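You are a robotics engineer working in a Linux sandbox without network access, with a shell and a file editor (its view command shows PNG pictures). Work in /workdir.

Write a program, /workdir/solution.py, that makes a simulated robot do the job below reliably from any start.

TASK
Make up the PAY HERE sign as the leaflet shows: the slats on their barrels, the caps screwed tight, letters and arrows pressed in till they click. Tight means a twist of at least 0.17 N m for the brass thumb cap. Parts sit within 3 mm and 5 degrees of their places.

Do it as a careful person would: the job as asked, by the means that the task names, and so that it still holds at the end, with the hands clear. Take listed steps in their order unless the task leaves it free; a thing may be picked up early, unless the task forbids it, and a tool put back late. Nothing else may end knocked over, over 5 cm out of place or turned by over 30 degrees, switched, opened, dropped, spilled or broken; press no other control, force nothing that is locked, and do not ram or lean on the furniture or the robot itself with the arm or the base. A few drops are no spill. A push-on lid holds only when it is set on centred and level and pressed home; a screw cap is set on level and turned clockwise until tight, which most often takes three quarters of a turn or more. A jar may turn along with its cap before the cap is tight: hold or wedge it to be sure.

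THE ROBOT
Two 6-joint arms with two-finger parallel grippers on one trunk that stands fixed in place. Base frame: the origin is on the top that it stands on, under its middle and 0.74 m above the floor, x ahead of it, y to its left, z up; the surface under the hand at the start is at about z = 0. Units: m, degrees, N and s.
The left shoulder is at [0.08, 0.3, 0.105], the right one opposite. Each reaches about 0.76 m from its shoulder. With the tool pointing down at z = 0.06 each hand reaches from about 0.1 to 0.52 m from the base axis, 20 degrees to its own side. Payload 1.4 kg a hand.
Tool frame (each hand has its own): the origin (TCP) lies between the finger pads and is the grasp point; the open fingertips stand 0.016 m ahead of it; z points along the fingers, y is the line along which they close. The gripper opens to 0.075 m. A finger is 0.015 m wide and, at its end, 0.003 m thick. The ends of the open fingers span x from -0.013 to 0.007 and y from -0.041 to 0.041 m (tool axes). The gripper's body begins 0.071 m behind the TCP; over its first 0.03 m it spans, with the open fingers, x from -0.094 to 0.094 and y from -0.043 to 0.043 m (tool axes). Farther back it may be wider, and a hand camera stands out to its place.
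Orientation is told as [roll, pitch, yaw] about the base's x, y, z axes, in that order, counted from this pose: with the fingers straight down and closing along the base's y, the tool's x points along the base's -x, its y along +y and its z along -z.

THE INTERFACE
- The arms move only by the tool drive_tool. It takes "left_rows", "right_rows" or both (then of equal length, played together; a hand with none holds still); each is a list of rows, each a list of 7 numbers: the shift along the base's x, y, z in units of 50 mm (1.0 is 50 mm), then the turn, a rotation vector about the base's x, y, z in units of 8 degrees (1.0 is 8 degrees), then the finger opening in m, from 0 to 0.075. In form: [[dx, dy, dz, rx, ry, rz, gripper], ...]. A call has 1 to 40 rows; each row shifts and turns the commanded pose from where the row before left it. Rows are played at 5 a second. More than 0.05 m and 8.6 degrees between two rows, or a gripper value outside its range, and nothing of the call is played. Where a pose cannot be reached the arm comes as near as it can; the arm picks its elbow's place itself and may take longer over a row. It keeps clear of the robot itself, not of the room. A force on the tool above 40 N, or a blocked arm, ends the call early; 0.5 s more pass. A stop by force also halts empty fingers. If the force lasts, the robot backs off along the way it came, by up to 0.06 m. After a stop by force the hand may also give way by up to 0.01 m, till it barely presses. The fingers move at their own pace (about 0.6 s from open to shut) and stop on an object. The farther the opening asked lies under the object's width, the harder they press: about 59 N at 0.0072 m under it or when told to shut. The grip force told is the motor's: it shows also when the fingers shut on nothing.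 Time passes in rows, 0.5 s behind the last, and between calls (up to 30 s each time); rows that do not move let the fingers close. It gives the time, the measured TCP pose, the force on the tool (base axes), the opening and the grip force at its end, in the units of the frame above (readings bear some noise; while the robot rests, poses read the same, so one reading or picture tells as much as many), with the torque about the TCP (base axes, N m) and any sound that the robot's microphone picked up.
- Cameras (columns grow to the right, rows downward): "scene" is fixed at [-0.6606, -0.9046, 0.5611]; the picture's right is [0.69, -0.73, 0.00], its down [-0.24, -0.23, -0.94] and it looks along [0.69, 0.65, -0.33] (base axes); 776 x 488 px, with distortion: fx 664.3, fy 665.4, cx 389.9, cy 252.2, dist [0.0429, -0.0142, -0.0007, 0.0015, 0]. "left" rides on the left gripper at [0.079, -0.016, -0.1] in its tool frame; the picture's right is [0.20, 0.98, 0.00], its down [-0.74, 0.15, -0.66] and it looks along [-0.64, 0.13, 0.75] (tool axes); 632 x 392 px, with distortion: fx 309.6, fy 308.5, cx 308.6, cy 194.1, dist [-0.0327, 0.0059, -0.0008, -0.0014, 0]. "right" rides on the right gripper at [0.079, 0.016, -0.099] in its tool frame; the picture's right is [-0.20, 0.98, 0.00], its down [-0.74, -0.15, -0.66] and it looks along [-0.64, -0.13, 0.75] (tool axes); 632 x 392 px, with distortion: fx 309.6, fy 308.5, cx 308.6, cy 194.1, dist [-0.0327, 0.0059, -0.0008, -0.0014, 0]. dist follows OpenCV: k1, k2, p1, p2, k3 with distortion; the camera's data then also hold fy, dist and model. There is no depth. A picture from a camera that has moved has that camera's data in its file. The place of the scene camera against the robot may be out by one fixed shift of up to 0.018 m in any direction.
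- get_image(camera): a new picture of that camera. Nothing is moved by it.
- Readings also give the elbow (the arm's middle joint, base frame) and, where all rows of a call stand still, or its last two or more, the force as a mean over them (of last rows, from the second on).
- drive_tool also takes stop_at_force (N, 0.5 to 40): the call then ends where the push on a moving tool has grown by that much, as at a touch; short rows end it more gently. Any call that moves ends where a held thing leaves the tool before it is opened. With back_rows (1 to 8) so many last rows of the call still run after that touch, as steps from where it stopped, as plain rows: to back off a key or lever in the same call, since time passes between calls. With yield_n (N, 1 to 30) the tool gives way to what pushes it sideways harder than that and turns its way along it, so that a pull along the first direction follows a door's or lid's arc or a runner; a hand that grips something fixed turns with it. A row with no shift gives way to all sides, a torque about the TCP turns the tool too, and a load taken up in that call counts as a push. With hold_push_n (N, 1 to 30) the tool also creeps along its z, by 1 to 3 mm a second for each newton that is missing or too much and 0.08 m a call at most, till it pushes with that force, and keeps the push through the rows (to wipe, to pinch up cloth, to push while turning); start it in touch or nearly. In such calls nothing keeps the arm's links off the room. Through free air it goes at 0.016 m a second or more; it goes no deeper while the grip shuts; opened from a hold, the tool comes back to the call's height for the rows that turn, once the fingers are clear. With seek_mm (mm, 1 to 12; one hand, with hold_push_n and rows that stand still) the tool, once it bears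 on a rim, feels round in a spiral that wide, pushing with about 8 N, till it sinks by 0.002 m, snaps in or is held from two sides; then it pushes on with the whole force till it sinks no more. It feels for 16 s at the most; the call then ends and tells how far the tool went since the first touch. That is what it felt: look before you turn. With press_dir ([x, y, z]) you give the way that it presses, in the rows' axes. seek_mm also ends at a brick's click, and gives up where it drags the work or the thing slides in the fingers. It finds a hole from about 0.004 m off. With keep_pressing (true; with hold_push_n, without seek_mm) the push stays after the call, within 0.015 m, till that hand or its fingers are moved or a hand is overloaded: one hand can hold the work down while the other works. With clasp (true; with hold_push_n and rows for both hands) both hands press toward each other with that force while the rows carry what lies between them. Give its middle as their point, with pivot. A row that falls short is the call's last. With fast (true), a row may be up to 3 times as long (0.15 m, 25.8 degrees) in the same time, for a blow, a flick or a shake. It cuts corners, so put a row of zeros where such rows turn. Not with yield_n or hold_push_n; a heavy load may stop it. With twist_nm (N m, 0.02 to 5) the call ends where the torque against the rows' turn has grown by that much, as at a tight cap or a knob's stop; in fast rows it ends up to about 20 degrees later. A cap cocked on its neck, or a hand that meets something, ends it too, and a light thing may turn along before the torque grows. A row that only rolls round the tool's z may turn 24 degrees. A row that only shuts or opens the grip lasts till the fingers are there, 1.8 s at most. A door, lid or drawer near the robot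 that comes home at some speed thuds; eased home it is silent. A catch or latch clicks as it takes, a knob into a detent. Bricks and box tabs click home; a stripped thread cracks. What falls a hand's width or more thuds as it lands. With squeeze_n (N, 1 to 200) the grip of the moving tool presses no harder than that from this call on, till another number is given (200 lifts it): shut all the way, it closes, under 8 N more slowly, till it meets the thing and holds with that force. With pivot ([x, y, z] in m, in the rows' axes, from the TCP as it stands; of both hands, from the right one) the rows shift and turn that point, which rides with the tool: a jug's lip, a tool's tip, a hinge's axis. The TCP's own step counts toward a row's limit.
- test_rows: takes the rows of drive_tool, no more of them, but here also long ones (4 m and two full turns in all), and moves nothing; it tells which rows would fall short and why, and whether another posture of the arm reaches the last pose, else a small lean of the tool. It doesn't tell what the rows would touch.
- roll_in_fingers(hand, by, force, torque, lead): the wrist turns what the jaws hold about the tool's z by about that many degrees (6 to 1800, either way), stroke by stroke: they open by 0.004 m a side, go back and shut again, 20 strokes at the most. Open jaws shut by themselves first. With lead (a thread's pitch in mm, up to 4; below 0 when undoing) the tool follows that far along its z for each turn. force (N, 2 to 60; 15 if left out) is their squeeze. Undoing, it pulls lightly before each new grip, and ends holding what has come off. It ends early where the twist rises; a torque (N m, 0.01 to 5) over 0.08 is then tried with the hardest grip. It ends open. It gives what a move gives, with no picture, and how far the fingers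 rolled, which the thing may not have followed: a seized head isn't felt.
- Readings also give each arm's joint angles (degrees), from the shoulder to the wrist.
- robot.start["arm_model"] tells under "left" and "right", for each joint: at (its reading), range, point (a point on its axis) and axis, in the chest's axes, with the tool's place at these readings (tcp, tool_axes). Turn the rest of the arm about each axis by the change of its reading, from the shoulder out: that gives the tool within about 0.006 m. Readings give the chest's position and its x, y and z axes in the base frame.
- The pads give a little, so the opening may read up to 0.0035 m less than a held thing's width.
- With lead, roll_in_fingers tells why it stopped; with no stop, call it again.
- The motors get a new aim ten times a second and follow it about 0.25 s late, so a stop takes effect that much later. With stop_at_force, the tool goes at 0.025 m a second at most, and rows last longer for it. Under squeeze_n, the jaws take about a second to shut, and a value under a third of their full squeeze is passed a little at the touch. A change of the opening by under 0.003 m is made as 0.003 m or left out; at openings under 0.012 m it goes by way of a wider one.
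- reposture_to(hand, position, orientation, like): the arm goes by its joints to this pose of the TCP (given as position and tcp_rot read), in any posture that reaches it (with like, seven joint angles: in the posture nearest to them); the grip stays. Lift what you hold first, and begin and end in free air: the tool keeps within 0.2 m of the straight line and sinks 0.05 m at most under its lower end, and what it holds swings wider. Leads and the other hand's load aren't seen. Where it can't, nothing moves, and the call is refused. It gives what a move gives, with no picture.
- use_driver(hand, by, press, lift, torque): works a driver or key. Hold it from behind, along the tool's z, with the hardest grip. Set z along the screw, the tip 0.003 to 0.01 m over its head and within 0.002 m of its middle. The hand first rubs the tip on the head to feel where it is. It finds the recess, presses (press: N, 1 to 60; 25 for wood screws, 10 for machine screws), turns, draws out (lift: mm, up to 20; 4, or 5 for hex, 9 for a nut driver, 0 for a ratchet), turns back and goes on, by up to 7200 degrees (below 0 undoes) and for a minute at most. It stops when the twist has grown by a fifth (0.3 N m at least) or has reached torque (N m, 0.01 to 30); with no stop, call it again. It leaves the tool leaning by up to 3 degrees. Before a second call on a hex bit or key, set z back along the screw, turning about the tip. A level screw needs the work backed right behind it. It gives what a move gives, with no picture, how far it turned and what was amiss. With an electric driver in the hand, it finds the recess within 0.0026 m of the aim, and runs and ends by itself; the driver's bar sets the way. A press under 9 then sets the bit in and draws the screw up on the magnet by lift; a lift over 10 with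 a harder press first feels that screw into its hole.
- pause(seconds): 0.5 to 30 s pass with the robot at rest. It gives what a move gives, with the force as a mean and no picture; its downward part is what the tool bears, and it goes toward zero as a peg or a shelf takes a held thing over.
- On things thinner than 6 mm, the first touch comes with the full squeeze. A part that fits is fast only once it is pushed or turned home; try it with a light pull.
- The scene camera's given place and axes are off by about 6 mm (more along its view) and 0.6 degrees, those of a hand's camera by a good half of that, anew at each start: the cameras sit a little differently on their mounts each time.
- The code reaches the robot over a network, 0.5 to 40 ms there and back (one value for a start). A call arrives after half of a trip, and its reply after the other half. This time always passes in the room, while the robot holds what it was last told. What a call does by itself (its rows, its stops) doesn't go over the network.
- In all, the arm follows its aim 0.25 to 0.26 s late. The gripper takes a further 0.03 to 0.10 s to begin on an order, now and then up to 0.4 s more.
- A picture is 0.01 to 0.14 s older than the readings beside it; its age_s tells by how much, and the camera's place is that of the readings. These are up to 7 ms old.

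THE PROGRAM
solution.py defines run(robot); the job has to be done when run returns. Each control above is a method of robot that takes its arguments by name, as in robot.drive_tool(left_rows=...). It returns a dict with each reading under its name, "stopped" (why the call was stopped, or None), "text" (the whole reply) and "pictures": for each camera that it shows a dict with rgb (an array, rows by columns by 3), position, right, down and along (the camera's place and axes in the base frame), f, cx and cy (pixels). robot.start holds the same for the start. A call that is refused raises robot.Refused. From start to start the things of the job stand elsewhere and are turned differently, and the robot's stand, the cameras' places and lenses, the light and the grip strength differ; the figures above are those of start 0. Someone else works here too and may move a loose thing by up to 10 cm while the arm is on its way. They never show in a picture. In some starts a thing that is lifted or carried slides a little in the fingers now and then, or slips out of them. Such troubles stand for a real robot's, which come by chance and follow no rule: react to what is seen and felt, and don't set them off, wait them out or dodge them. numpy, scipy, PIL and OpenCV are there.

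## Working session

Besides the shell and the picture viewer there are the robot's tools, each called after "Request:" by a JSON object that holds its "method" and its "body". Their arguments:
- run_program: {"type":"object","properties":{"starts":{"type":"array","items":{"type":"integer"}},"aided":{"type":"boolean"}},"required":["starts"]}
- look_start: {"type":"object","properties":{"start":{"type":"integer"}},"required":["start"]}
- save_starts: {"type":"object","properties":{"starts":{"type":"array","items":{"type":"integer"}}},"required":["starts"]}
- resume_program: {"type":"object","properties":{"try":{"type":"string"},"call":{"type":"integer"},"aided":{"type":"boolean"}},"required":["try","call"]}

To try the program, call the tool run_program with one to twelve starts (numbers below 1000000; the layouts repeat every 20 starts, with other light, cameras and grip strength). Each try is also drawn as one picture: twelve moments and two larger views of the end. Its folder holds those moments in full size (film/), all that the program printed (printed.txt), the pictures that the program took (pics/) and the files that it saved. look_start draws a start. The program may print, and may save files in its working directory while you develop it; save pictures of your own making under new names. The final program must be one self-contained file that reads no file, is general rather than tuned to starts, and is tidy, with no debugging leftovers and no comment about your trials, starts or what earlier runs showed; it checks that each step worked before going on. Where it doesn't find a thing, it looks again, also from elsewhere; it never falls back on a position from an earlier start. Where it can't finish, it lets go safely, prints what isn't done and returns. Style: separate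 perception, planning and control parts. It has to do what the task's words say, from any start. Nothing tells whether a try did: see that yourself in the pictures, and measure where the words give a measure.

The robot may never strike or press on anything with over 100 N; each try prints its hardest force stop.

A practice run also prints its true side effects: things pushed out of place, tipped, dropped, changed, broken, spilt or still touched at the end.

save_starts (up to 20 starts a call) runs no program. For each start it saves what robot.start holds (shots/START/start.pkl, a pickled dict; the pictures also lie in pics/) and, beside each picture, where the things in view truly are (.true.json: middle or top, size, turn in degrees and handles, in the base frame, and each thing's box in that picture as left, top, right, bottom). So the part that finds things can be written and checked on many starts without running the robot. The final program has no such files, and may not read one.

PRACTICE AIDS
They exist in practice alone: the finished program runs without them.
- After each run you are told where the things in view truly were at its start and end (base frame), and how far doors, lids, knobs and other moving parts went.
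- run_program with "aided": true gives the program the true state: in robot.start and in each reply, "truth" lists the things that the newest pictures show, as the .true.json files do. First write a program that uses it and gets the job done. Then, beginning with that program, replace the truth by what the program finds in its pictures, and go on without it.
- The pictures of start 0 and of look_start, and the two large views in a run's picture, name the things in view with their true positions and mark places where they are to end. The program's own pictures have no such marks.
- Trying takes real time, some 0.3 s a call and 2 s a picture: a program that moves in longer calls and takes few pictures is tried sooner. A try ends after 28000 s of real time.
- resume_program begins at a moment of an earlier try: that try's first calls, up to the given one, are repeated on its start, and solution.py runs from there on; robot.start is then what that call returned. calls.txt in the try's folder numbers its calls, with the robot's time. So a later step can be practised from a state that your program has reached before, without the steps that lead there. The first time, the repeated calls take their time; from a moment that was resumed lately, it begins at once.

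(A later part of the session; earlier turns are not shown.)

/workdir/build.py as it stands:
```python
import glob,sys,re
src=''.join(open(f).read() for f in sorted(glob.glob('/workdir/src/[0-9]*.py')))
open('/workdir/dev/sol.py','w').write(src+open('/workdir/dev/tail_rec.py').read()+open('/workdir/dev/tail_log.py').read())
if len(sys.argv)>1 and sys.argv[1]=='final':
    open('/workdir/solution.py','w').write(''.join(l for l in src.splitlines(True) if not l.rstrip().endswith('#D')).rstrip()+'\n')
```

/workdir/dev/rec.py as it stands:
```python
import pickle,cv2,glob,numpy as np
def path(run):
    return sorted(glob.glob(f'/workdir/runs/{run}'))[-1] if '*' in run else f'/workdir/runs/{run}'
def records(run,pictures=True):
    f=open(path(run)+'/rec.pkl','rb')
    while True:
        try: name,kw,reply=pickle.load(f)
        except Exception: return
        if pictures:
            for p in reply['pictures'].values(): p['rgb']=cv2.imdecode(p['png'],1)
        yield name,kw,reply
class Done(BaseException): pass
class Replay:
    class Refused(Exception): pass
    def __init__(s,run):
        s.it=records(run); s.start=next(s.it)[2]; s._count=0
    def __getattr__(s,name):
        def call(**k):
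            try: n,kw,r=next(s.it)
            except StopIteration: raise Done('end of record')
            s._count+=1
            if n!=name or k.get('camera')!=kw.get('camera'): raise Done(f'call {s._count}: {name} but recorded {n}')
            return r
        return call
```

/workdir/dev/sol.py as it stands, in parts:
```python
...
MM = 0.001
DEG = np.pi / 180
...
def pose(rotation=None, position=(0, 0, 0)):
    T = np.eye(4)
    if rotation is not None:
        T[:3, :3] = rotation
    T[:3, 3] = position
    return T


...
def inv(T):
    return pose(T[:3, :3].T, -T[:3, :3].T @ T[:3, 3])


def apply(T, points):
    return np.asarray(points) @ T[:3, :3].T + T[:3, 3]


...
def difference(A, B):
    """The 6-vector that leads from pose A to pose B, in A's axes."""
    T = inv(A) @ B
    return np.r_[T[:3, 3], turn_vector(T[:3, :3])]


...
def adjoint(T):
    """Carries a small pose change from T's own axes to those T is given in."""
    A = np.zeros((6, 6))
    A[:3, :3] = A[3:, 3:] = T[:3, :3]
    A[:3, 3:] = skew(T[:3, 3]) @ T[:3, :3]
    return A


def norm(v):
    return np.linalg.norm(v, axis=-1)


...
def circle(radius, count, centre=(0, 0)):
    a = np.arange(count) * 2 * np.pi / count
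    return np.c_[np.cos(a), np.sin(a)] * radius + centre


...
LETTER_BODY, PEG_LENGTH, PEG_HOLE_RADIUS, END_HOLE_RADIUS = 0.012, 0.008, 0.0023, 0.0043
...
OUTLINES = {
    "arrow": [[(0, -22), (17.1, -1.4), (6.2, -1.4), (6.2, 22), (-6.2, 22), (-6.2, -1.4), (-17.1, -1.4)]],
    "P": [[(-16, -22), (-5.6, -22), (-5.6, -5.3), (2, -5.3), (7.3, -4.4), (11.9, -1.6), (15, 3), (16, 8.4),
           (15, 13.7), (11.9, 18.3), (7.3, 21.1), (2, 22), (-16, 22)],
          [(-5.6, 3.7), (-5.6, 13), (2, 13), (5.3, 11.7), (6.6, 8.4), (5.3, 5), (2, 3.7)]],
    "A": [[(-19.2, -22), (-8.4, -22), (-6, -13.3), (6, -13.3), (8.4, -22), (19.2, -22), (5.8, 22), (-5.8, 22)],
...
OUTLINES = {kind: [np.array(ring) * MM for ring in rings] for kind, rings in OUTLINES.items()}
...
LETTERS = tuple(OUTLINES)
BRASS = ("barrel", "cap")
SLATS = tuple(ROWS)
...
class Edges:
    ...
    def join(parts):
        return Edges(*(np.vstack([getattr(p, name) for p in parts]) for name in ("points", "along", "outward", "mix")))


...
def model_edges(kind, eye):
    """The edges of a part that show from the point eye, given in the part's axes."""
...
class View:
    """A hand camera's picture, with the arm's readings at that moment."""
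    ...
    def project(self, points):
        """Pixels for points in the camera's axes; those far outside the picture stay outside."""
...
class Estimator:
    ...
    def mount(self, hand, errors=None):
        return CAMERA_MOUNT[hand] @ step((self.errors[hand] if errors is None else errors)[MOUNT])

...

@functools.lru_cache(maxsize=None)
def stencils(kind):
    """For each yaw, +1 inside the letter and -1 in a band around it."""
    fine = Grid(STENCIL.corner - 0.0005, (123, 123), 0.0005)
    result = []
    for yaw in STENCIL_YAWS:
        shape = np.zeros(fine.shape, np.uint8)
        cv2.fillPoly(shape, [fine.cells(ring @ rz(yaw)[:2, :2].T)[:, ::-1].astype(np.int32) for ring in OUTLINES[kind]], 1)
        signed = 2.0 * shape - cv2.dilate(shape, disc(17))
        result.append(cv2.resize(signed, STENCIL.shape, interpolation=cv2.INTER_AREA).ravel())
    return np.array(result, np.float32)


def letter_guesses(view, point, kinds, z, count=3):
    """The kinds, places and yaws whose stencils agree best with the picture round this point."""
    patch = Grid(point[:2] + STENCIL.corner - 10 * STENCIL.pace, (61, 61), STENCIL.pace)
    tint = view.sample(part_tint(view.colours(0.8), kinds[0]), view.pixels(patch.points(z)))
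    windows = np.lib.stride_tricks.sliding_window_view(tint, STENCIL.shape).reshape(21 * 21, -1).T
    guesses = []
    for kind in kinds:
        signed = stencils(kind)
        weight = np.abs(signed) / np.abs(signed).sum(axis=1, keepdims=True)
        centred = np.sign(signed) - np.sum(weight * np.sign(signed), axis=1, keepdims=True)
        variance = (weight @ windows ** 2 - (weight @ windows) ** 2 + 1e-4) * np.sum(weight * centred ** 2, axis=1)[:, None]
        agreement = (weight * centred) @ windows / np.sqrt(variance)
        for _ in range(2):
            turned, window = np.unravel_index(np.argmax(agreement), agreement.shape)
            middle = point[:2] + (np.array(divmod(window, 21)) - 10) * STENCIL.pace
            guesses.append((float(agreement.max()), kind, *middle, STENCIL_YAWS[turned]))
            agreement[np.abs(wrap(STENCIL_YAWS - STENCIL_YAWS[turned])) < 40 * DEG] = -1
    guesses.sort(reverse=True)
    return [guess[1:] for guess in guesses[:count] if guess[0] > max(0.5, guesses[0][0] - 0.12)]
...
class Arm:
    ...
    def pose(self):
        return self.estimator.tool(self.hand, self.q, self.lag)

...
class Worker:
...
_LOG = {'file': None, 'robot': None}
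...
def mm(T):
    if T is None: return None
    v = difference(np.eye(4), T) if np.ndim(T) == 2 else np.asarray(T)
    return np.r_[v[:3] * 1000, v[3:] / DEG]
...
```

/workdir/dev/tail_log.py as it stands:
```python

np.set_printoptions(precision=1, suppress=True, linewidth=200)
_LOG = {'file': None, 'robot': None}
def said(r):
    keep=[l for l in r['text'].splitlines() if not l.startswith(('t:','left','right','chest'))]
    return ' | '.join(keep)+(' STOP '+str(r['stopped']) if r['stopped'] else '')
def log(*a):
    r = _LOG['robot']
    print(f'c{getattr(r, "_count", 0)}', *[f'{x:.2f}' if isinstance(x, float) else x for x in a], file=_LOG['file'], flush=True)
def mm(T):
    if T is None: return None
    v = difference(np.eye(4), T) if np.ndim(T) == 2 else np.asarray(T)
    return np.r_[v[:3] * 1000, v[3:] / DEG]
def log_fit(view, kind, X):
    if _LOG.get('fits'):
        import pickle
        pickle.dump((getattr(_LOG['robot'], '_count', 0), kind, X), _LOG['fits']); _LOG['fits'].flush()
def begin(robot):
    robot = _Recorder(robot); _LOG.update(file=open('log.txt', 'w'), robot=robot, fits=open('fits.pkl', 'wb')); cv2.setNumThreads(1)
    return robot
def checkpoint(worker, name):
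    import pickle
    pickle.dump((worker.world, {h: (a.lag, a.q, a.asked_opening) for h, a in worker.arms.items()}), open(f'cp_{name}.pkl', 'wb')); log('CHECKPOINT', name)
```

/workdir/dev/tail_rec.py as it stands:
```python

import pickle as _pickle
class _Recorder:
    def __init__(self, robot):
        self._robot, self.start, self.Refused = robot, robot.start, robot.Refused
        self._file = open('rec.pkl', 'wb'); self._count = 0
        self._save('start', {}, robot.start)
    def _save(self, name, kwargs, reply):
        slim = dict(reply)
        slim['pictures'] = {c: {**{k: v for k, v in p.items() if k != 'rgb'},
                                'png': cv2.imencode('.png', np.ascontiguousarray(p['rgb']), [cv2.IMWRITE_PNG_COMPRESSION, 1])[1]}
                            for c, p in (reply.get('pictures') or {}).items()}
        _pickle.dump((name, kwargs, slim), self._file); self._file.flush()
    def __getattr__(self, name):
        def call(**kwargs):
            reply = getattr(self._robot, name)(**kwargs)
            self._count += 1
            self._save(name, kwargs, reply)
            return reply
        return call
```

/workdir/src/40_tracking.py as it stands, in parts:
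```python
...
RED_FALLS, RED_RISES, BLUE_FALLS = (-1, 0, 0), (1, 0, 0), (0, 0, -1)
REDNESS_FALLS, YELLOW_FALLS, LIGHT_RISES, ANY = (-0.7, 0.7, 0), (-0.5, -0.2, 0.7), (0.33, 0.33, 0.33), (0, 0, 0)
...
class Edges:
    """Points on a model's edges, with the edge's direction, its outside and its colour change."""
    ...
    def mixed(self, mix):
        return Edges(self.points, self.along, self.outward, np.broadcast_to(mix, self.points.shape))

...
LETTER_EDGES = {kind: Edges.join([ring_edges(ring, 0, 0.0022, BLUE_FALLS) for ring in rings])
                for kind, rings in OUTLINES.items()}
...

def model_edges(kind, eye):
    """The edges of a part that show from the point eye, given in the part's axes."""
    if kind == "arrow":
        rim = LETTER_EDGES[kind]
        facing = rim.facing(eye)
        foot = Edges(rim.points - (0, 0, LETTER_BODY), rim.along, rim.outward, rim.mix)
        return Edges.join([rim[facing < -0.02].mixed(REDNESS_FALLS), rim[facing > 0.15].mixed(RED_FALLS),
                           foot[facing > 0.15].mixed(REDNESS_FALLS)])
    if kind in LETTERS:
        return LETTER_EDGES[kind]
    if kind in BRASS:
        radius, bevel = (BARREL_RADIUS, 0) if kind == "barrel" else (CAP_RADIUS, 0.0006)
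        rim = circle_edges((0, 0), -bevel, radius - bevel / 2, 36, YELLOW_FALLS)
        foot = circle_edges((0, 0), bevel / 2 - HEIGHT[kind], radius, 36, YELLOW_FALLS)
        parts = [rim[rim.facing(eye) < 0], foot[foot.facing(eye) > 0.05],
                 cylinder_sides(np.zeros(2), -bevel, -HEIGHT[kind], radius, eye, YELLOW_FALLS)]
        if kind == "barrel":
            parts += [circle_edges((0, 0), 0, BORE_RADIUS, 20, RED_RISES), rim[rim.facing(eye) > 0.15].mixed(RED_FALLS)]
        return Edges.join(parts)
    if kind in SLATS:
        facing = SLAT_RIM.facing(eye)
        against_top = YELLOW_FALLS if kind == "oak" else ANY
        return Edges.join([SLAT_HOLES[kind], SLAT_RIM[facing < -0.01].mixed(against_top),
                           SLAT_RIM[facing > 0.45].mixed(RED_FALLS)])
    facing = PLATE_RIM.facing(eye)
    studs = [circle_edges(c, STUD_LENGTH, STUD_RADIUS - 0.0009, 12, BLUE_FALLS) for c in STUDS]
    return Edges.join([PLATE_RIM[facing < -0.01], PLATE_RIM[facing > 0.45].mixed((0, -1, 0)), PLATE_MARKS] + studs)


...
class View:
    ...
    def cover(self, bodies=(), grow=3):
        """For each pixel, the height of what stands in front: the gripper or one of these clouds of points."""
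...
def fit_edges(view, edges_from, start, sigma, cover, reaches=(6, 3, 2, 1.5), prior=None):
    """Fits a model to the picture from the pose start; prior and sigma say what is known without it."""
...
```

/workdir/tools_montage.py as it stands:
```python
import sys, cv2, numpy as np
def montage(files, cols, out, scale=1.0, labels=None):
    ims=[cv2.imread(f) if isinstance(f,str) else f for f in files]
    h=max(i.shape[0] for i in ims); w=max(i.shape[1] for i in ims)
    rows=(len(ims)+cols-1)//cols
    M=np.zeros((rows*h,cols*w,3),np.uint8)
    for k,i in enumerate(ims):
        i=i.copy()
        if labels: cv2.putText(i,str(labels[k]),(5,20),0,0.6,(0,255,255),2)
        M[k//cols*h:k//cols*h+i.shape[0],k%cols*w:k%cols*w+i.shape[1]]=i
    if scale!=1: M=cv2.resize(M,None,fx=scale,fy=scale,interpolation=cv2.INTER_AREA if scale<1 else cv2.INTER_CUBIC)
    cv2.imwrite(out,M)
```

```bash
cd /workdir/dev && cat > t8.py <<'E'
import sys,numpy as np
from rec import *
import collections
for run in sys.argv[1:]:
  seen=collections.Counter()
  for i,(n,k,r) in enumerate(records(run,False)):
    if 'left_position' not in r: continue
    keep=' | '.join(l for l in r['text'].splitlines() if not l.startswith(('t:','left_','right_','chest','stops so','left joints','right joints','the left tool went','the right tool went','fingers','strokes')))
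    if keep and 'sank' not in keep and i:
        h='left' if 'left_rows' in k else 'right'
        key=keep[:50]; seen[key]+=1
        if seen[key]<3: print(run,i,h,r[h+'_joint angles'],keep[:260])
E
python3 t8.py 009_start1 009_start3 009_start5 009_start7 | head -40; grep "at grasp" ../runs/009_start1/log.txt; grep -A2 "seek barrel" ../runs/009_start{1,7}/log.txt | grep feel; grep "after" ../runs/009_start{1,7}/log.txt | head -8
```

```text
009_start3 208 right [8.2, -33.4, 0.0, 138.9, 73.1, 89.2, 25.4] right hand out of reach, approached as far as the arm can: row 15 (row 15: the arm would meet the robot's body; short by 0.008 m and 7.0 degrees)
009_start3 210 right [7.8, -33.9, 0.0, 140.2, 72.4, 89.2, 25.7] right hand out of reach, approached as far as the arm can: row 1 (row 1: the arm would meet the robot's body; short by 0.007 m and 1.0 degrees)
009_start3 568 left [75.6, -30.5, 0.0, 137.5, 72.2, 88.3, -46.8] left hand out of reach, approached as far as the arm can: row 1 (row 1: the arm would meet the robot's body; short by 0.009 m and 0.0 degrees)
009_start3 570 left [75.5, -30.5, 0.0, 137.7, 72.0, 88.3, -46.8] left hand out of reach, approached as far as the arm can: row 1 (row 1: the arm would meet the robot's body; short by 0.009 m and 0.0 degrees)
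009_start5 227 right [-54.8, -5.6, 0.0, 115.0, 75.2, 89.9, 0.0] stopped: the grip shut on nothing
009_start5 229 right [-54.8, -5.6, 0.0, 115.0, 75.2, 89.9, 0.0] stopped: the jaws are shut, and hold nothing
009_start5 231 right [-54.8, -5.7, 0.0, 115.0, 75.2, 89.9, 0.0] stopped: the jaws are shut, and hold nothing
009_start5 238 left [87.9, 49.1, 0.0, 51.0, 80.1, 89.0, -96.5] left hand out of reach, approached as far as the arm can: row 3 (row 3: the arm would meet the robot's body; short by 0.008 m and 0.0 degrees)
009_start5 240 left [87.9, 49.1, 0.0, 51.0, 80.1, 89.0, -96.6] left hand out of reach, approached as far as the arm can: row 1 (row 1: the arm would meet the robot's body; short by 0.012 m and 0.0 degrees)
009_start5 305 right [48.9, 18.3, 0.0, 88.9, 71.3, 87.8, 117.2] stopped: the grip shut on nothing
009_start7 71 left [14.9, 1.8, 0.0, 113.4, 62.5, 93.6, -89.8] left hand out of reach, approached as far as the arm can: row 1 (row 1: the arm can't take that pose from this posture; short by 0.0 m and 3.0 degrees)
c60 at grasp [-0.2 -1.2 -2.2  0.5 -0.3 -0.2] F [0.5 0.6 0.4]
c84 at grasp [-0.7 -1.9 -1.5  0.3 -0.1 -0. ] F [-0.4 -0.5  0.1]
c108 at grasp [ 0.4  0.3 -5.6  0.3  0.7  0.2] F [-1.1  1.2 -0.2]
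c122 at grasp [-0.6 -0.2 -1.3  0.  -0.4  0.1] F [ 0.1 -1.1  1.8]
c136 at grasp [-1.6  1.7 -0.3 -0.1 -0.3 -0.1] F [ 0.5 -0.2  0.4]
c152 at grasp [-0.2 -1.2 -2.7  0.5 -0.2  0. ] F [-0.1  0.4  0.5]
c180 at grasp [-1.7  0.4 -9.1 -0.1 -0.5 -0.2] F [ 3.3 -0.6  5.9]
../runs/009_start7/log.txt-c146 feel barrel (0.82, 0.57, 3) [ 0.2 -0.  -0.1 -0.  -0.2  0. ] w 18.60
../runs/009_start1/log.txt:c72 after [-0.  -0.5 38.9 -2.3  1.7 -0.5]
../runs/009_start1/log.txt:c96 after [ 0.4  0.4  0.5  0.6 -0.3 -0.2]
../runs/009_start1/log.txt:c168 after [-0.1  0.8  0.7 -1.7  0.8 -0.2]
../runs/009_start7/log.txt:c70 after [-1.2  0.4 34.5 -2.5  2.5 -0.5]
../runs/009_start7/log.txt:c146 after [-0.1  0.6 35.7  0.3  0.4 -0.3]
../runs/009_start7/log.txt:c217 after [ 0.2  1.9 -0.7 -0.1  5.6 -0.5]
../runs/009_start7/log.txt:c242 after [ -0.8   2.1 -22.1   0.   -0.9  -0.4]
../runs/009_start7/log.txt:c332 after [ 2.1  0.1  4.4 -0.1 -1.2  0.6]
```

```bash
cd /workdir/dev && cat > showc.py <<'E'
"""showc.py cols scale crop run:call run:call ... -> tmp/a.png ; crop=1 shows the finger region only; fits of that call are overlaid when crop<0"""
import sys,cv2,numpy as np,pickle
sys.path.insert(0,'/workdir')
from tools_montage import montage
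from rec import *
from sol import *
cols,scale,crop=int(sys.argv[1]),float(sys.argv[2]),int(sys.argv[3]); want={}
items=[]
for a in sys.argv[4:]:
    run,cs=a.split(':')
    for c in cs.split(','): items.append((run,int(c)))
got={}
for run in {r for r,_ in items}:
    cs={c for r,c in items if r==run}
    for i,(n,k,r) in enumerate(records(run,False)):
        if i in cs:
            if n!='get_image': print('no picture',run,i); continue
            got[run,i]=(k['camera'],r['pictures'][k['camera']])
def fits(run,c):
    f=open(path(run)+'/fits.pkl','rb')
    while True:
        try: x=pickle.load(f)
        except Exception: return
        if x[0]==c: yield x[1:]
ims=[];labels=[]
for it in items:
    if it not in got: continue
    h,p=got[it]; p['rgb']=cv2.imdecode(p['png'],1); im=cv2.resize(p['rgb'][...,::-1],None,fx=scale,fy=scale,interpolation=cv2.INTER_CUBIC)
    if crop<0:
        v=View(h,p,0.02)
        for kind,X in fits(*it):
            for u in v.project(apply(X,model_edges(kind,inv(X)[:3,3]).points)):
                if np.all(np.abs(u)<2000): cv2.circle(im,tuple(np.round((u+.5)*scale-.5).astype(int)),0 if scale<2.5 else 1,(255,0,255),-1)
    if abs(crop)==1: im=im[int(90*scale):int(250*scale),int(215*scale):int(405*scale)]
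    ims.append(np.ascontiguousarray(im[::-1,::-1])); labels.append(f'{it[0][-2:]} c{it[1]}')
montage(ims,cols,'/workdir/tmp/a.png',labels=labels,scale=1)
E
grep "feel failed" ../runs/009_start{1,5,7}/log.txt; python3 showc.py 4 2 -1 009_start1:127,141,72 009_start5:74,90,177,194 009_start7:86,162,285,70,146
```

```text
../runs/009_start1/log.txt:c127 feel failed 0.44 17.70
../runs/009_start1/log.txt:c141 feel failed 0.45 17.40
../runs/009_start5/log.txt:c74 feel failed 0.48 18.50
../runs/009_start5/log.txt:c90 feel failed 0.48 17.50
../runs/009_start5/log.txt:c177 feel failed 0.25 23.80
../runs/009_start5/log.txt:c194 feel failed 0.19 23.80
../runs/009_start7/log.txt:c86 feel failed 0.46 18.00
../runs/009_start7/log.txt:c102 feel failed 0.44 18.00
../runs/009_start7/log.txt:c118 feel failed 0.44 18.00
../runs/009_start7/log.txt:c162 feel failed 0.45 18.30
../runs/009_start7/log.txt:c174 feel failed 0.44 17.70
../runs/009_start7/log.txt:c189 feel failed 0.46 17.40
../runs/009_start7/log.txt:c285 feel failed 0.46 23.60
../runs/009_start7/log.txt:c303 feel failed 0.14 23.90
```

View /workdir/tmp/a.png

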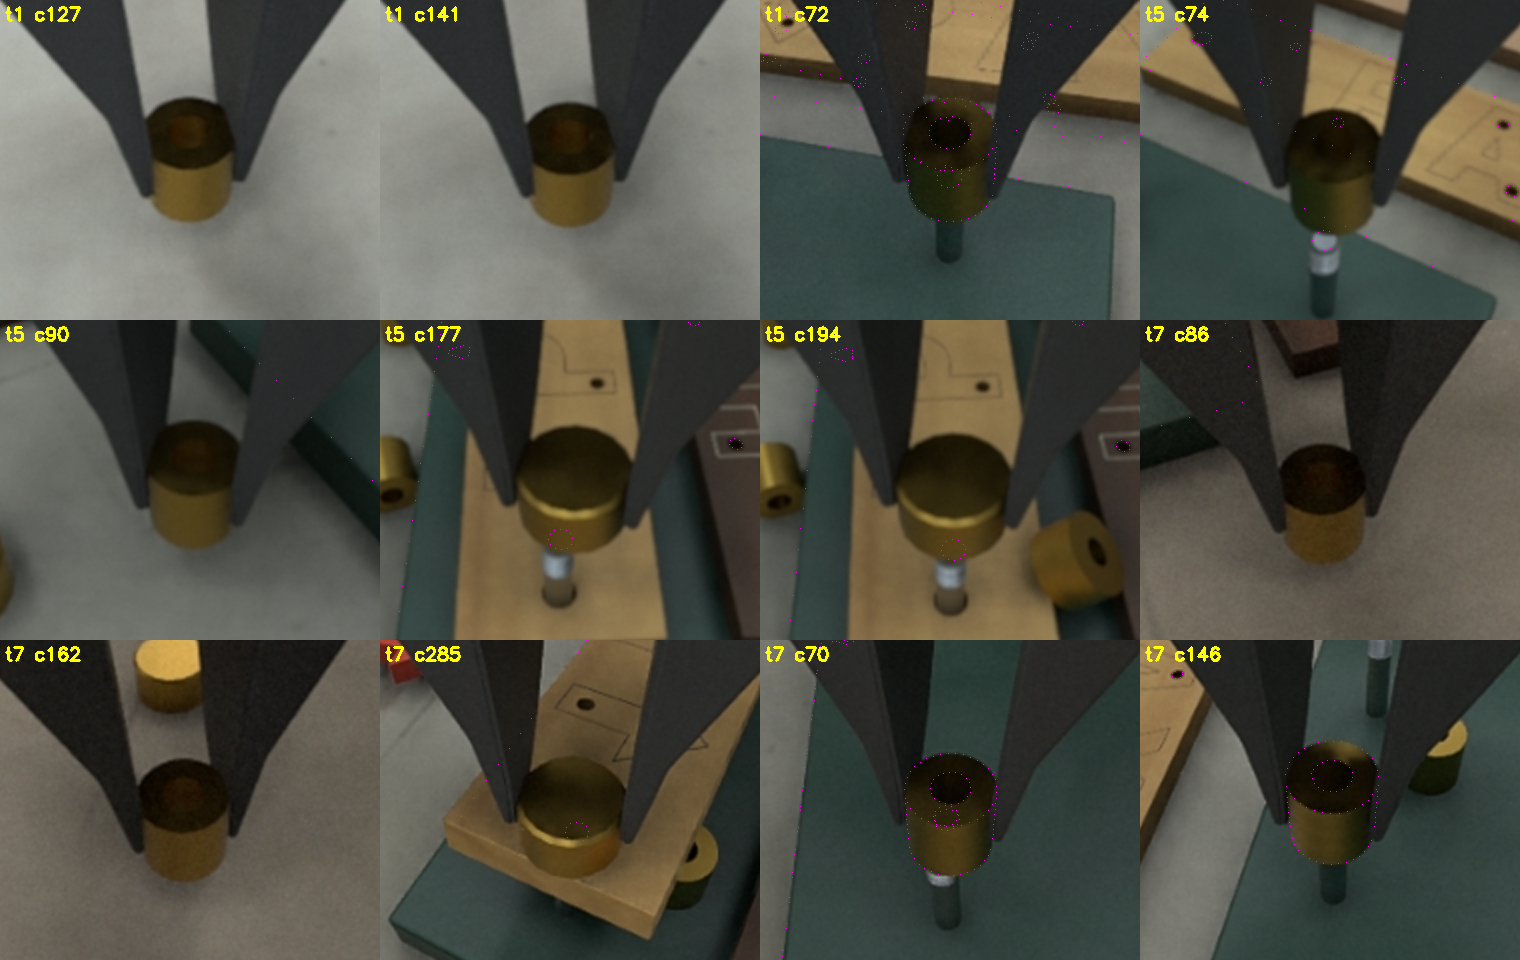

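```bash
cd /workdir/dev && sed -n '/c476 PLAN/,/c509 CHECK/p' ../runs/009_start3/log.txt | grep -v track | cut -c1-150; grep "^c39[0-9] \|^c40[0-9] " ../runs/009_start3/log.txt | grep -v track| cut -c1-150;  grep "^c17[0-9] \|^c18[0-9] " ../runs/009_start1/log.txt | cut -c1-150; python3 showc.py 4 2 -1 009_start3:396,404,408,411,490,502,506,509,513,557,561,564; cp ../tmp/a.png ../tmp/b.png; python3 showc.py 2 1.2 -2 009_start1:173,175,177,185
```

```text
c476 PLAN Y left 6.66 True tilt -12.00 width 10.30
c479 relocate Y q 0.99 (1.0, 1.0, 3) [-3.3 -1.4  0.7 -1.7 -0.2  0.4]
c481 relocate Y q 0.99 (1.0, 0.94, 5) [ 0.1  0.   0.6  1.4  5.  -0.7]
c485 at grasp [ 0.6  0.7 -3.2  0.9 -0.2 -0. ] F [-0.9  0.7 -1.3]
c488 gripped 9.00 of 10.30 51.60 [-0.3 -0.7 -0.8  0.2 -0.1  0. ] F [-0.2 -0.2  1. ]
c490 feel Y (0.96, 0.72, 10) [ 0.6  0.7 -1.1  1.   1.1  0.5] w 9.00
c490 route left 1 1 spare -4.92
c493 feel Y (0.76, 0.72, 101) [ 3.3 -0.8 -4.4 -2.2 -0.5 -0.8] w 9.00
c493 aim [-1.1  2.4 14.  -1.3 -2.5  0.8] lag -1.00 lost set()
c497 feel Y (0.87, 0.72, 12) [ 1.  -0.3 -2.  -0.4  1.2 -0.1] w 9.00
c497 aim [-0.5  1.   2.   1.3 -0.4  0.1] lag -1.00 lost set()
c501 feel Y (0.89, 0.72, 3) [ 0.3 -0.1 -0.7  0.2  0.2  0.1] w 9.00
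c501 aim [ 0.  -1.   3.2 -0.2 -0.1 -0.1] lag 1.00 lost set()
c505 seek Y [-0.   1.4 12.3  4.7 -4.6 -0.7] F [-2.2  1.5  8.9] M [ 0. -3.  5.] t 940.10 the left tool went since the first touch: [0.0002, 0.0002, -0.
c506 feel Y (0.89, 0.72, 3) [ 0.4 -0.1 -0.7  0.4  1.  -0. ] w 9.00
c506 after [ 1.2  0.7 15.1  5.9 -4.4 -0.7]
c509 CHECK 0.18 [-2.9 -3.3 -1.  -1.4 -0.4 -4.1]
c391 at grasp [-0.6 -0.5 -3.3  0.2 -0.4 -0.1] F [0.2 1.2 0.6]
c394 gripped 11.00 of 12.40 52.00 [ 0.4  0.7  1.4 -0.2  0.2 -0. ] F [-0.5  0.9  0.5]
c396 feel arrow (0.93, 0.82, 5) [ 0.6 -0.7  0.3 -0.9 -0.7  0.1] w 11.00
c398 feel arrow (1.0, 0.82, 2) [-0.   0.2  0.   1.  -0.1 -0.2] w 11.00
c398 aim [-0.5  2.3 12.   0.5 -1.   0.8] lag -1.00 lost set()
c402 feel arrow (1.0, 0.82, 0) [-0.  -0.   0.1 -0.1 -0.1 -0.1] w 11.00
c402 aim [ 1.4 -0.6  1.3 -0.1  0.1 -0.2] lag -1.00 lost set()
c406 feel arrow (1.0, 0.82, 1) [ 0.2 -0.  -0.4  0.4  0.4  0.1] w 11.00
c406 aim [-0.4 -0.3  0.4 -0.5 -0.3 -0.1] lag 0.22 lost set()
c407 seek arrow [-0.6  1.3  3.5 -1.4  2.5  0.3] F [-2.4 -1.9  9.6] M [ 0.  2. 13.] t 771.50 the right tool went since the first touch: [0.0005, 0.0002
c408 feel arrow (1.0, 0.82, 0) [ 0.1 -0.  -0.1  0.4 -0.1 -0. ] w 11.00
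c408 after [-0.6  0.2  5.3 -1.   2.1  0.3]
c171   track plate (0.97, 0.29, 56) sur 5
c171   track walnut (0.99, 0.41, 69) sur 5
c171 CHECK 0.55 [-0.2 -0.   0.   1.6  0.3  2.7]
c171 CHECKPOINT 4
c171 PLAN oak left 0.74 True tilt 0.00 width 56.00
c174   track oak (0.11, 0.67, 15) sur 16
c180 at grasp [-1.7  0.4 -9.1 -0.1 -0.5 -0.2] F [ 3.3 -0.6  5.9]
c182 SETBACK the fingers did not get round the oak
no picture 009_start3 404
no picture 009_start3 502
no picture 009_start3 557
no picture 009_start1 173
no picture 009_start1 175
no picture 009_start1 177Traceback (most recent call last):
  File "/workdir/dev/showc.py", line 36, in <module>
    montage(ims,cols,'/workdir/tmp/a.png',labels=labels,scale=1)
    ~~~~~~~^^^^^^^^^^^^^^^^^^^^^^^^^^^^^^^^^^^^^^^^^^^^^^^^^^^^^
  File "/workdir/tools_montage.py", line 4, in montage
    h=max(i.shape[0] for i in ims); w=max(i.shape[1] for i in ims)
ValueError: max() iterable argument is empty
```

View /workdir/tmp/b.png

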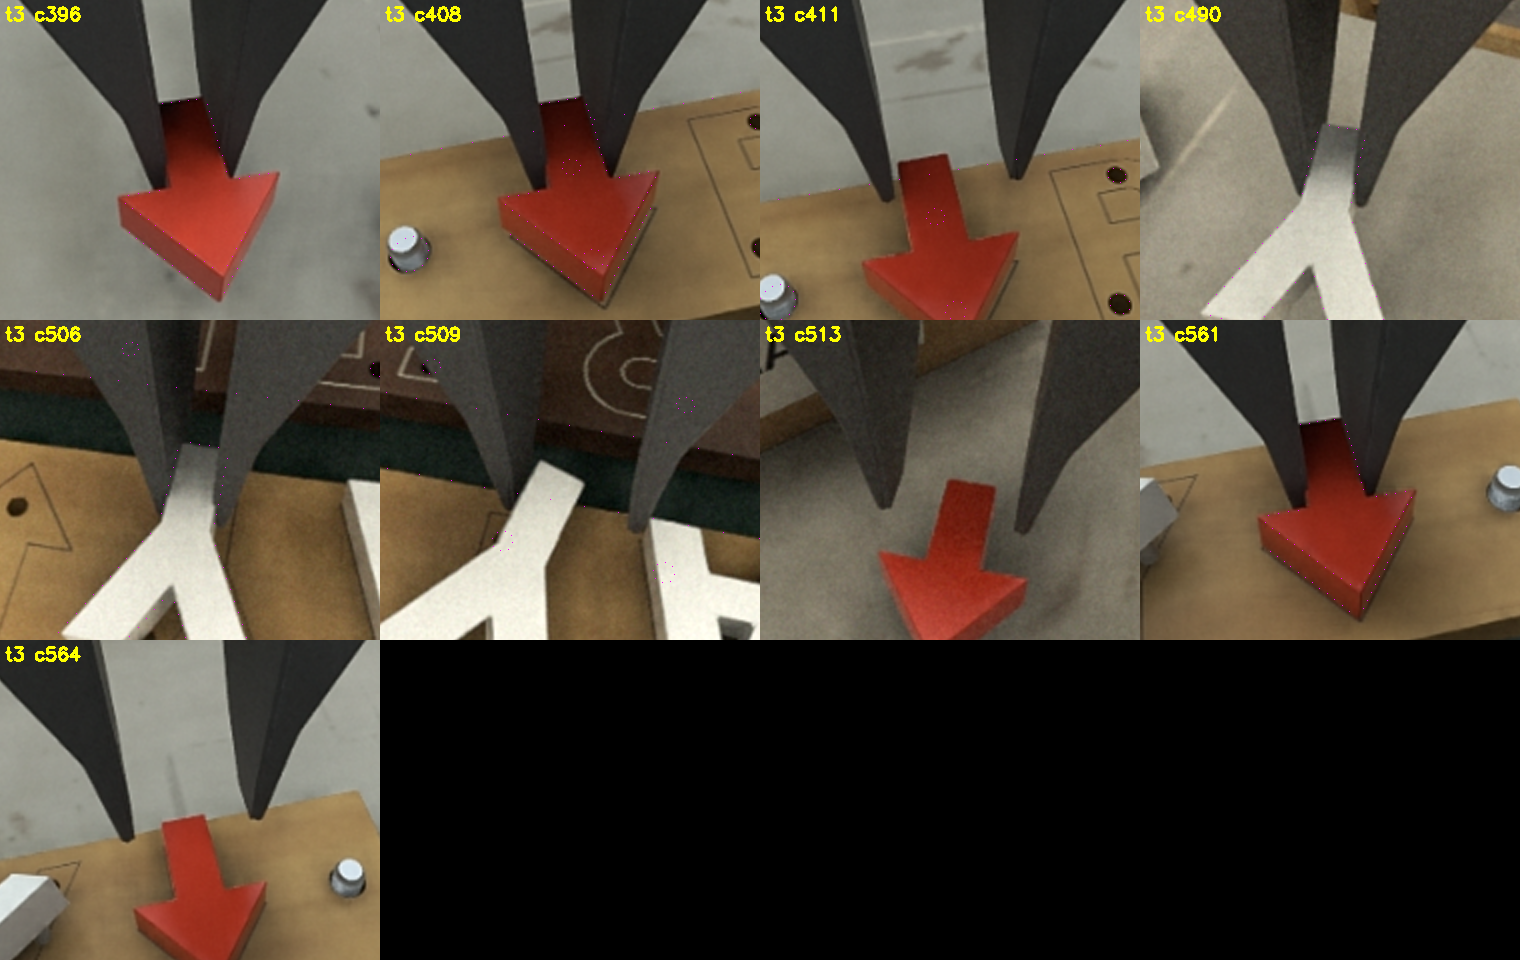

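```bash
cd /workdir && python3 -c "
import json
d=json.load(open('shots/3/pics/000_right.true.json')); print(str(d)[:900])"; cat dev/util.py | sed -n 1,50p
```

```text
{'time_s': 0.0, 'things': [{'name': 'brass barrel', 'centre': [0.424, -0.597, 0.01], 'size': [0.02, 0.02, 0.02], 'yaw': -21.0, 'tilt': 0, 'foot_top_z': [0.0, 0.02], 'box': [-22, 156, 5, 188]}, {'name': 'brass barrel', 'centre': [0.436, -0.215, 0.01], 'size': [0.02, 0.02, 0.02], 'yaw': 102.0, 'tilt': 0, 'foot_top_z': [0.0, 0.02], 'box': [412, 107, 447, 142]}, {'name': 'brass barrel', 'centre': [0.454, -0.27, 0.01], 'size': [0.02, 0.02, 0.02], 'yaw': 92.0, 'tilt': 0, 'foot_top_z': [0.0, 0.02], 'box': [345, 137, 372, 171]}, {'name': 'oak slat', 'centre': [0.323, 0.115, 0.006], 'size': [0.3, 0.056, 0.012], 'yaw': 0.0, 'tilt': 0, 'foot_top_z': [0.0, 0.012]}, {'name': 'walnut slat', 'centre': [0.33, -0.326, 0.006], 'size': [0.3, 0.056, 0.012], 'yaw': 0.0, 'tilt': 0, 'foot_top_z': [0.0, 0.012], 'box': [198, -12, 327, 192]}, {'name': 'brass thumb cap', 'centre': [0.181, -0.411, 0.007], 'size': [
import sys,json; sys.path.insert(0,'/workdir')
from sol import *
from rec import *
from tools_montage import montage
np.set_printoptions(precision=2,suppress=True,linewidth=220)
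def load_views(run):
    est=Estimator(); out=[]; R=None
    class Rb: pass
    for i,(n,k,r) in enumerate(records(run)):
        if n=='start':
            rb=Rb(); rb.start=r; arms={h:Arm(rb,h,est) for h in HANDS}
        elif 'left_position' in r:
            for h in HANDS:
                if h+'_rows' in k or k.get('hand')==h: arms[h].note(r)
        if n=='get_image' and k['camera'] in HANDS:
            a=arms[k['camera']]; v=View(a.hand,r['pictures'][a.hand],a.opening,a.lag); a.q=v.q; v.call=i; out.append(v)
    return out
def overlay(view,items,scale=2,mask=None):
    im=cv2.resize(view.rgb[...,::-1].copy(),None,fx=scale,fy=scale,interpolation=cv2.INTER_CUBIC)
    for kind,X,*c in items:
        e=model_edges(kind,inv(X)[:3,3]) if kind else finger_edges(inv(X)[:3,3],view.opening)
        for p in view.project(apply(X,e.points)):
            if abs(p).max()<2000: cv2.circle(im,tuple(np.round(((p+0.5)*scale-0.5)*16).astype(int)),12,c[0] if c else (255,0,255),-1,cv2.LINE_AA,4)
    return im[::-1,::-1].copy()
def truth(start):
    out=[]
    for f in glob.glob(f'/workdir/shots/{start%20}/pics/*.true.json'):
        for t in json.load(open(f))['things']:
            if not any(np.allclose(t['centre'],o['centre'],atol=0.002) for o in out): out.append(t)
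    return out
def cal_views(s):
    import pickle
    V=load_views(f'007_start{s}')
    for v,(c,m,w) in zip(V,pickle.load(open(f'/workdir/tmp/cams{s}.pkl','rb'))): v.camera,v.mount,v.white=c,m,w
    return V,pickle.load(open(f'/workdir/tmp/obs{s}.pkl','rb'))[2]
NAMES={'brass barrel':'barrel','brass thumb cap':'cap','red arrow':'arrow','oak slat':'oak','walnut slat':'walnut'}
def kind_of(n): return NAMES.get(n,n[0].upper() if 'shaped' in n else n)
def gauge(w,s):
    T={kind_of(t['name']):t for t in truth(s)}; a=np.array([complex(*w.estimator.poses[k][:2,3]) for k in SLATS]); b=np.array([complex(*T[k]['centre'][:2]) for k in SLATS])
    f=(b[1]-b[0])/(a[1]-a[0]); f/=abs(f); o=b.mean()-f*a.mean(); return flat(o.real,o.imag,0,np.angle(f))
```

```bash
cd /workdir/dev && cp sol.py ../runs/sol_009.py && cat > t9.py <<'E'
import sys,os,pickle,copy
sys.path.insert(0,'/workdir/dev')
from rec import *
import sol
from sol import *
run=sys.argv[1]; os.makedirs('/tmp/rp'+run,exist_ok=True); os.chdir('/tmp/rp'+run)
out=[]; orig=Worker.feel; state={'n':0}
def feel(self,hold,view,first=False):
    if first: state['n']+=1; state['prior']=hold.inside.copy()
    out.append(dict(n=state['n'],call=sol._LOG['robot']._count,kind=hold.part.kind,view=copy.copy(view),prior=state['prior'],grasp=hold.grasp,poses=copy.deepcopy(self.world.estimator.poses)))
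    return orig(self,hold,view,first)
Worker.feel=feel
g=dict(vars(sol)); exec(open('/workdir/dev/exp2.py').read(),g)
def begin(r): sol._LOG.update(file=open('log.txt','w'),robot=r); cv2.setNumThreads(1); return r
g['begin']=begin
try: g['run'](Replay(run))
except Done as e: print(e)
pickle.dump(out,open(f'/workdir/tmp/feel_{run}.pkl','wb')); print(run,len(out))
E
time (for s in 3 5; do python3 t9.py 009_start$s & done; wait; for s in 1 7; do python3 t9.py 009_start$s & done; wait)
```

```text
009_start5 78
009_start3 72
009_start1 15
009_start7 85
real	3m24.792s
user	5m30.261s
sys	0m11.893s
```

```bash
cd /workdir && python3 - <<'E'
s=open('src/40_tracking.py').read()
old=s[s.index('def model_edges(kind, eye):'):s.index('    if kind in BRASS:\n        radius, bevel')]
new='''@functools.lru_cache(maxsize=None)
def letter_mask(kind):
    mask = np.zeros((120, 120), np.uint8)
    return cv2.fillPoly(mask, [np.round(ring[:, ::-1] * 2000 + 60).astype(np.int32) for ring in OUTLINES[kind]], 1)


def letter_edges(kind, eye):
    """A letter's outline against what lies behind it, and the upper edges of the sides that show."""
    rim = LETTER_EDGES[kind]
    side_pixels = rim.facing(eye) * LETTER_BODY * 310 / norm(eye)
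    foot = Edges(rim.points - (0, 0, LETTER_BODY), rim.along, rim.outward, rim.mix)
    sight = (eye - foot.points)[:, :2] / (eye[2] + LETTER_BODY)
    way = (foot.points + rim.outward * 0.0008)[:, :2] + sight * np.linspace(0.2, 1.1, 5)[:, None, None] * LETTER_BODY
    cells = np.clip(np.round(way * 2000 + 60).astype(int), 0, 119)
    free = ~letter_mask(kind)[cells[..., 0], cells[..., 1]].any(axis=0)
    outline, crease = (REDNESS_FALLS, RED_FALLS) if kind == "arrow" else (BLUE_FALLS, BLUE_FALLS)
    return Edges.join([rim[side_pixels < 0.3].mixed(outline), rim[side_pixels > 3].mixed(crease),
                       foot[free & (side_pixels > 3)].mixed(outline)])


def model_edges(kind, eye):
    """The edges of a part that show from the point eye, given in the part's axes."""
    if kind == "arrow":
        rim = LETTER_EDGES[kind]
        facing = rim.facing(eye)
        foot = Edges(rim.points - (0, 0, LETTER_BODY), rim.along, rim.outward, rim.mix)
        return Edges.join([rim[facing < -0.02].mixed(REDNESS_FALLS), rim[facing > 0.15].mixed(RED_FALLS),
                           foot[facing > 0.15].mixed(REDNESS_FALLS)])
    if kind in LETTERS:
        return LETTER_EDGES[kind]
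'''
s=s.replace(old,new); open('src/40_tracking.py','w').write(s)
E
python3 build.py; cd dev; cat > t10.py <<'E'
import pickle,sys,collections
from util import *
F=[dict(f,run=s) for s in (1,3,5,7) for f in pickle.load(open(f'/workdir/tmp/feel_009_start{s}.pkl','rb'))]
def base(kind): return functools.partial(model_edges,kind)
def rich(kind): return functools.partial(letter_edges,kind) if kind in LETTERS else base(kind)
def anyp(kind): return lambda eye: rich(kind)(eye).mixed(ANY)
sigma=np.array([1.5*MM,0.4*MM,0.8*MM,0.7*DEG,1.5*DEG,1.0*DEG])
for name,fn in (('base',base),('rich',rich),('any',anyp)):
    R=collections.defaultdict(list)
    for f in F:
        v=f['view']; pads=adjoint(inv(f['prior'])@pose(None,(0,0,0.011)))
        fit=fit_edges(v,fn(f['kind']),inv(v.mount)@f['prior'],pads@np.diag(sigma**2)@pads.T,v.cover(grow=2),(6,4,3,2,1.5))
        I=v.mount@fit.X; d=mm(difference(pose(None,f['prior'][:3,3]),I@pose(f['prior'][:3,:3].T)))
        R[f['kind'],f['run'],f['n']].append(np.r_[d,fit.found,fit.strain])
    print(name)
    for grp,ks in (('barrel',['barrel']),('cap',['cap']),('slat',SLATS),('arrow',['arrow']),('white',LETTERS[1:])):
        G=[np.array(r) for k,r in R.items() if k[0] in ks]; A=np.vstack(G)
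        W=np.vstack([g[1:,:6]-g[:-1,:6] for g in G if len(g)>1])
        print(f'  {grp:6} n{len(A):3} mean',A[:,:6].mean(0).round(1),'sd',A[:,:6].std(0).round(1),'step',(np.abs(W).mean(0)).round(2),'max',np.abs(W).max(0).round(1),'found',A[:,6].mean().round(2),A[:,6].min().round(2),'strain',np.median(A[:,7]).round(),A[:,7].max().round())
    if len(sys.argv)>1 and name==sys.argv[1]:
        for k,r in R.items():
            if k[0] in sys.argv[2:]: print(k); print(np.array(r).round(1))
E
python3 t10.py
```

```text
base
  barrel n 53 mean [-0.2 -0.1  0.4  0.  -0.3  0. ] sd [0.9 0.4 0.7 0.4 1.1 0. ] step [0.43 0.1  0.51 0.27 0.46 0.  ] max [1.5 0.3 1.4 1.  4.2 0. ] found 0.69 0.44 strain 7.0 22.0
  cap    n 44 mean [-0.1 -0.   0.1  0.1 -0.4  0. ] sd [0.9 0.4 0.9 0.2 1.4 0. ] step [0.31 0.15 0.44 0.16 1.09 0.02] max [1.4 1.3 2.8 0.6 2.7 0.2] found 0.85 0.15 strain 8.0 35.0
  slat   n 31 mean [ 0.1  0.1 -0.1  0.2 -0.6 -0. ] sd [0.8 0.3 0.5 0.4 1.2 0.1] step [0.08 0.04 0.14 0.12 0.57 0.05] max [0.3 0.2 0.5 0.9 5.5 0.3] found 0.91 0.82 strain 2.0 15.0
  arrow  n 25 mean [-0.   0.3  0.8  0.1 -0.6 -0.2] sd [0.7 0.5 0.8 0.8 1.  0.4] step [0.27 0.08 0.46 0.52 0.55 0.3 ] max [1.2 0.3 2.1 1.3 1.7 0.8] found 0.95 0.74 strain 10.0 24.0
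  white  n 97 mean [ 0.7  0.3 -0.6  0.4  0.1 -0. ] sd [1.  0.5 0.6 0.7 1.  0.8] step [0.23 0.06 0.26 0.25 0.46 0.24] max [1.7 0.5 1.5 1.7 4.  1.5] found 0.94 0.49 strain 6.0 44.0
rich
  barrel n 53 mean [-0.2 -0.1  0.4  0.  -0.3  0. ] sd [0.9 0.4 0.7 0.4 1.1 0. ] step [0.43 0.1  0.51 0.27 0.46 0.  ] max [1.5 0.3 1.4 1.  4.2 0. ] found 0.69 0.44 strain 7.0 22.0
  cap    n 44 mean [-0.1 -0.   0.1  0.1 -0.4  0. ] sd [0.9 0.4 0.9 0.2 1.4 0. ] step [0.31 0.15 0.44 0.16 1.09 0.02] max [1.4 1.3 2.8 0.6 2.7 0.2] found 0.85 0.15 strain 8.0 35.0
  slat   n 31 mean [ 0.1  0.1 -0.1  0.2 -0.6 -0. ] sd [0.8 0.3 0.5 0.4 1.2 0.1] step [0.08 0.04 0.14 0.12 0.57 0.05] max [0.3 0.2 0.5 0.9 5.5 0.3] found 0.91 0.82 strain 2.0 15.0
  arrow  n 25 mean [ 0.   0.2  0.6  0.4 -0.7 -0. ] sd [0.7 0.5 0.7 0.7 1.1 0.4] step [0.22 0.1  0.42 0.42 0.43 0.2 ] max [0.9 0.3 1.7 1.3 1.2 0.5] found 0.94 0.74 strain 7.0 21.0
  white  n 97 mean [ 0.   0.4  0.3  0.2 -1.  -0.1] sd [1.4 0.4 1.4 0.5 1.7 0.8] step [0.26 0.09 0.4  0.28 0.44 0.25] max [2.6 0.6 3.2 1.6 3.2 1.9] found 0.92 0.42 strain 10.0 34.0
any
  barrel n 53 mean [-0.2 -0.1  0.2  0.1  0.4  0. ] sd [0.8 0.3 0.6 0.3 0.3 0. ] step [0.26 0.1  0.34 0.21 0.25 0.  ] max [1.  0.5 1.2 1.  0.8 0. ] found 0.9 0.71 strain 3.0 15.0
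  cap    n 44 mean [-0.1 -0.1 -0.   0.1 -0.3  0. ] sd [0.8 0.4 0.9 0.3 1.1 0.1] step [0.25 0.08 0.26 0.25 1.05 0.01] max [1.4 0.2 1.8 0.6 4.3 0. ] found 0.97 0.82 strain 5.0 18.0
  slat   n 31 mean [ 0.1  0.1  0.   0.1 -0.6 -0. ] sd [0.8 0.3 0.5 0.4 1.3 0.1] step [0.08 0.04 0.14 0.1  0.57 0.05] max [0.4 0.2 0.5 0.9 5.6 0.3] found 0.9 0.81 strain 2.0 16.0
  arrow  n 25 mean [ 0.2  0.2  0.4  0.2 -0.5 -0. ] sd [0.9 0.6 1.2 0.6 1.  0.4] step [0.45 0.16 0.73 0.45 0.69 0.32] max [2.1 0.6 3.5 1.9 3.3 0.8] found 0.9 0.79 strain 8.0 20.0
  white  n 97 mean [ 0.   0.5  0.3  0.2 -0.9 -0.1] sd [1.4 0.4 1.3 0.5 1.7 0.7] step [0.26 0.08 0.38 0.26 0.43 0.2 ] max [2.7 0.6 3.3 1.1 3.3 1. ] found 0.97 0.88 strain 8.0 33.0
```

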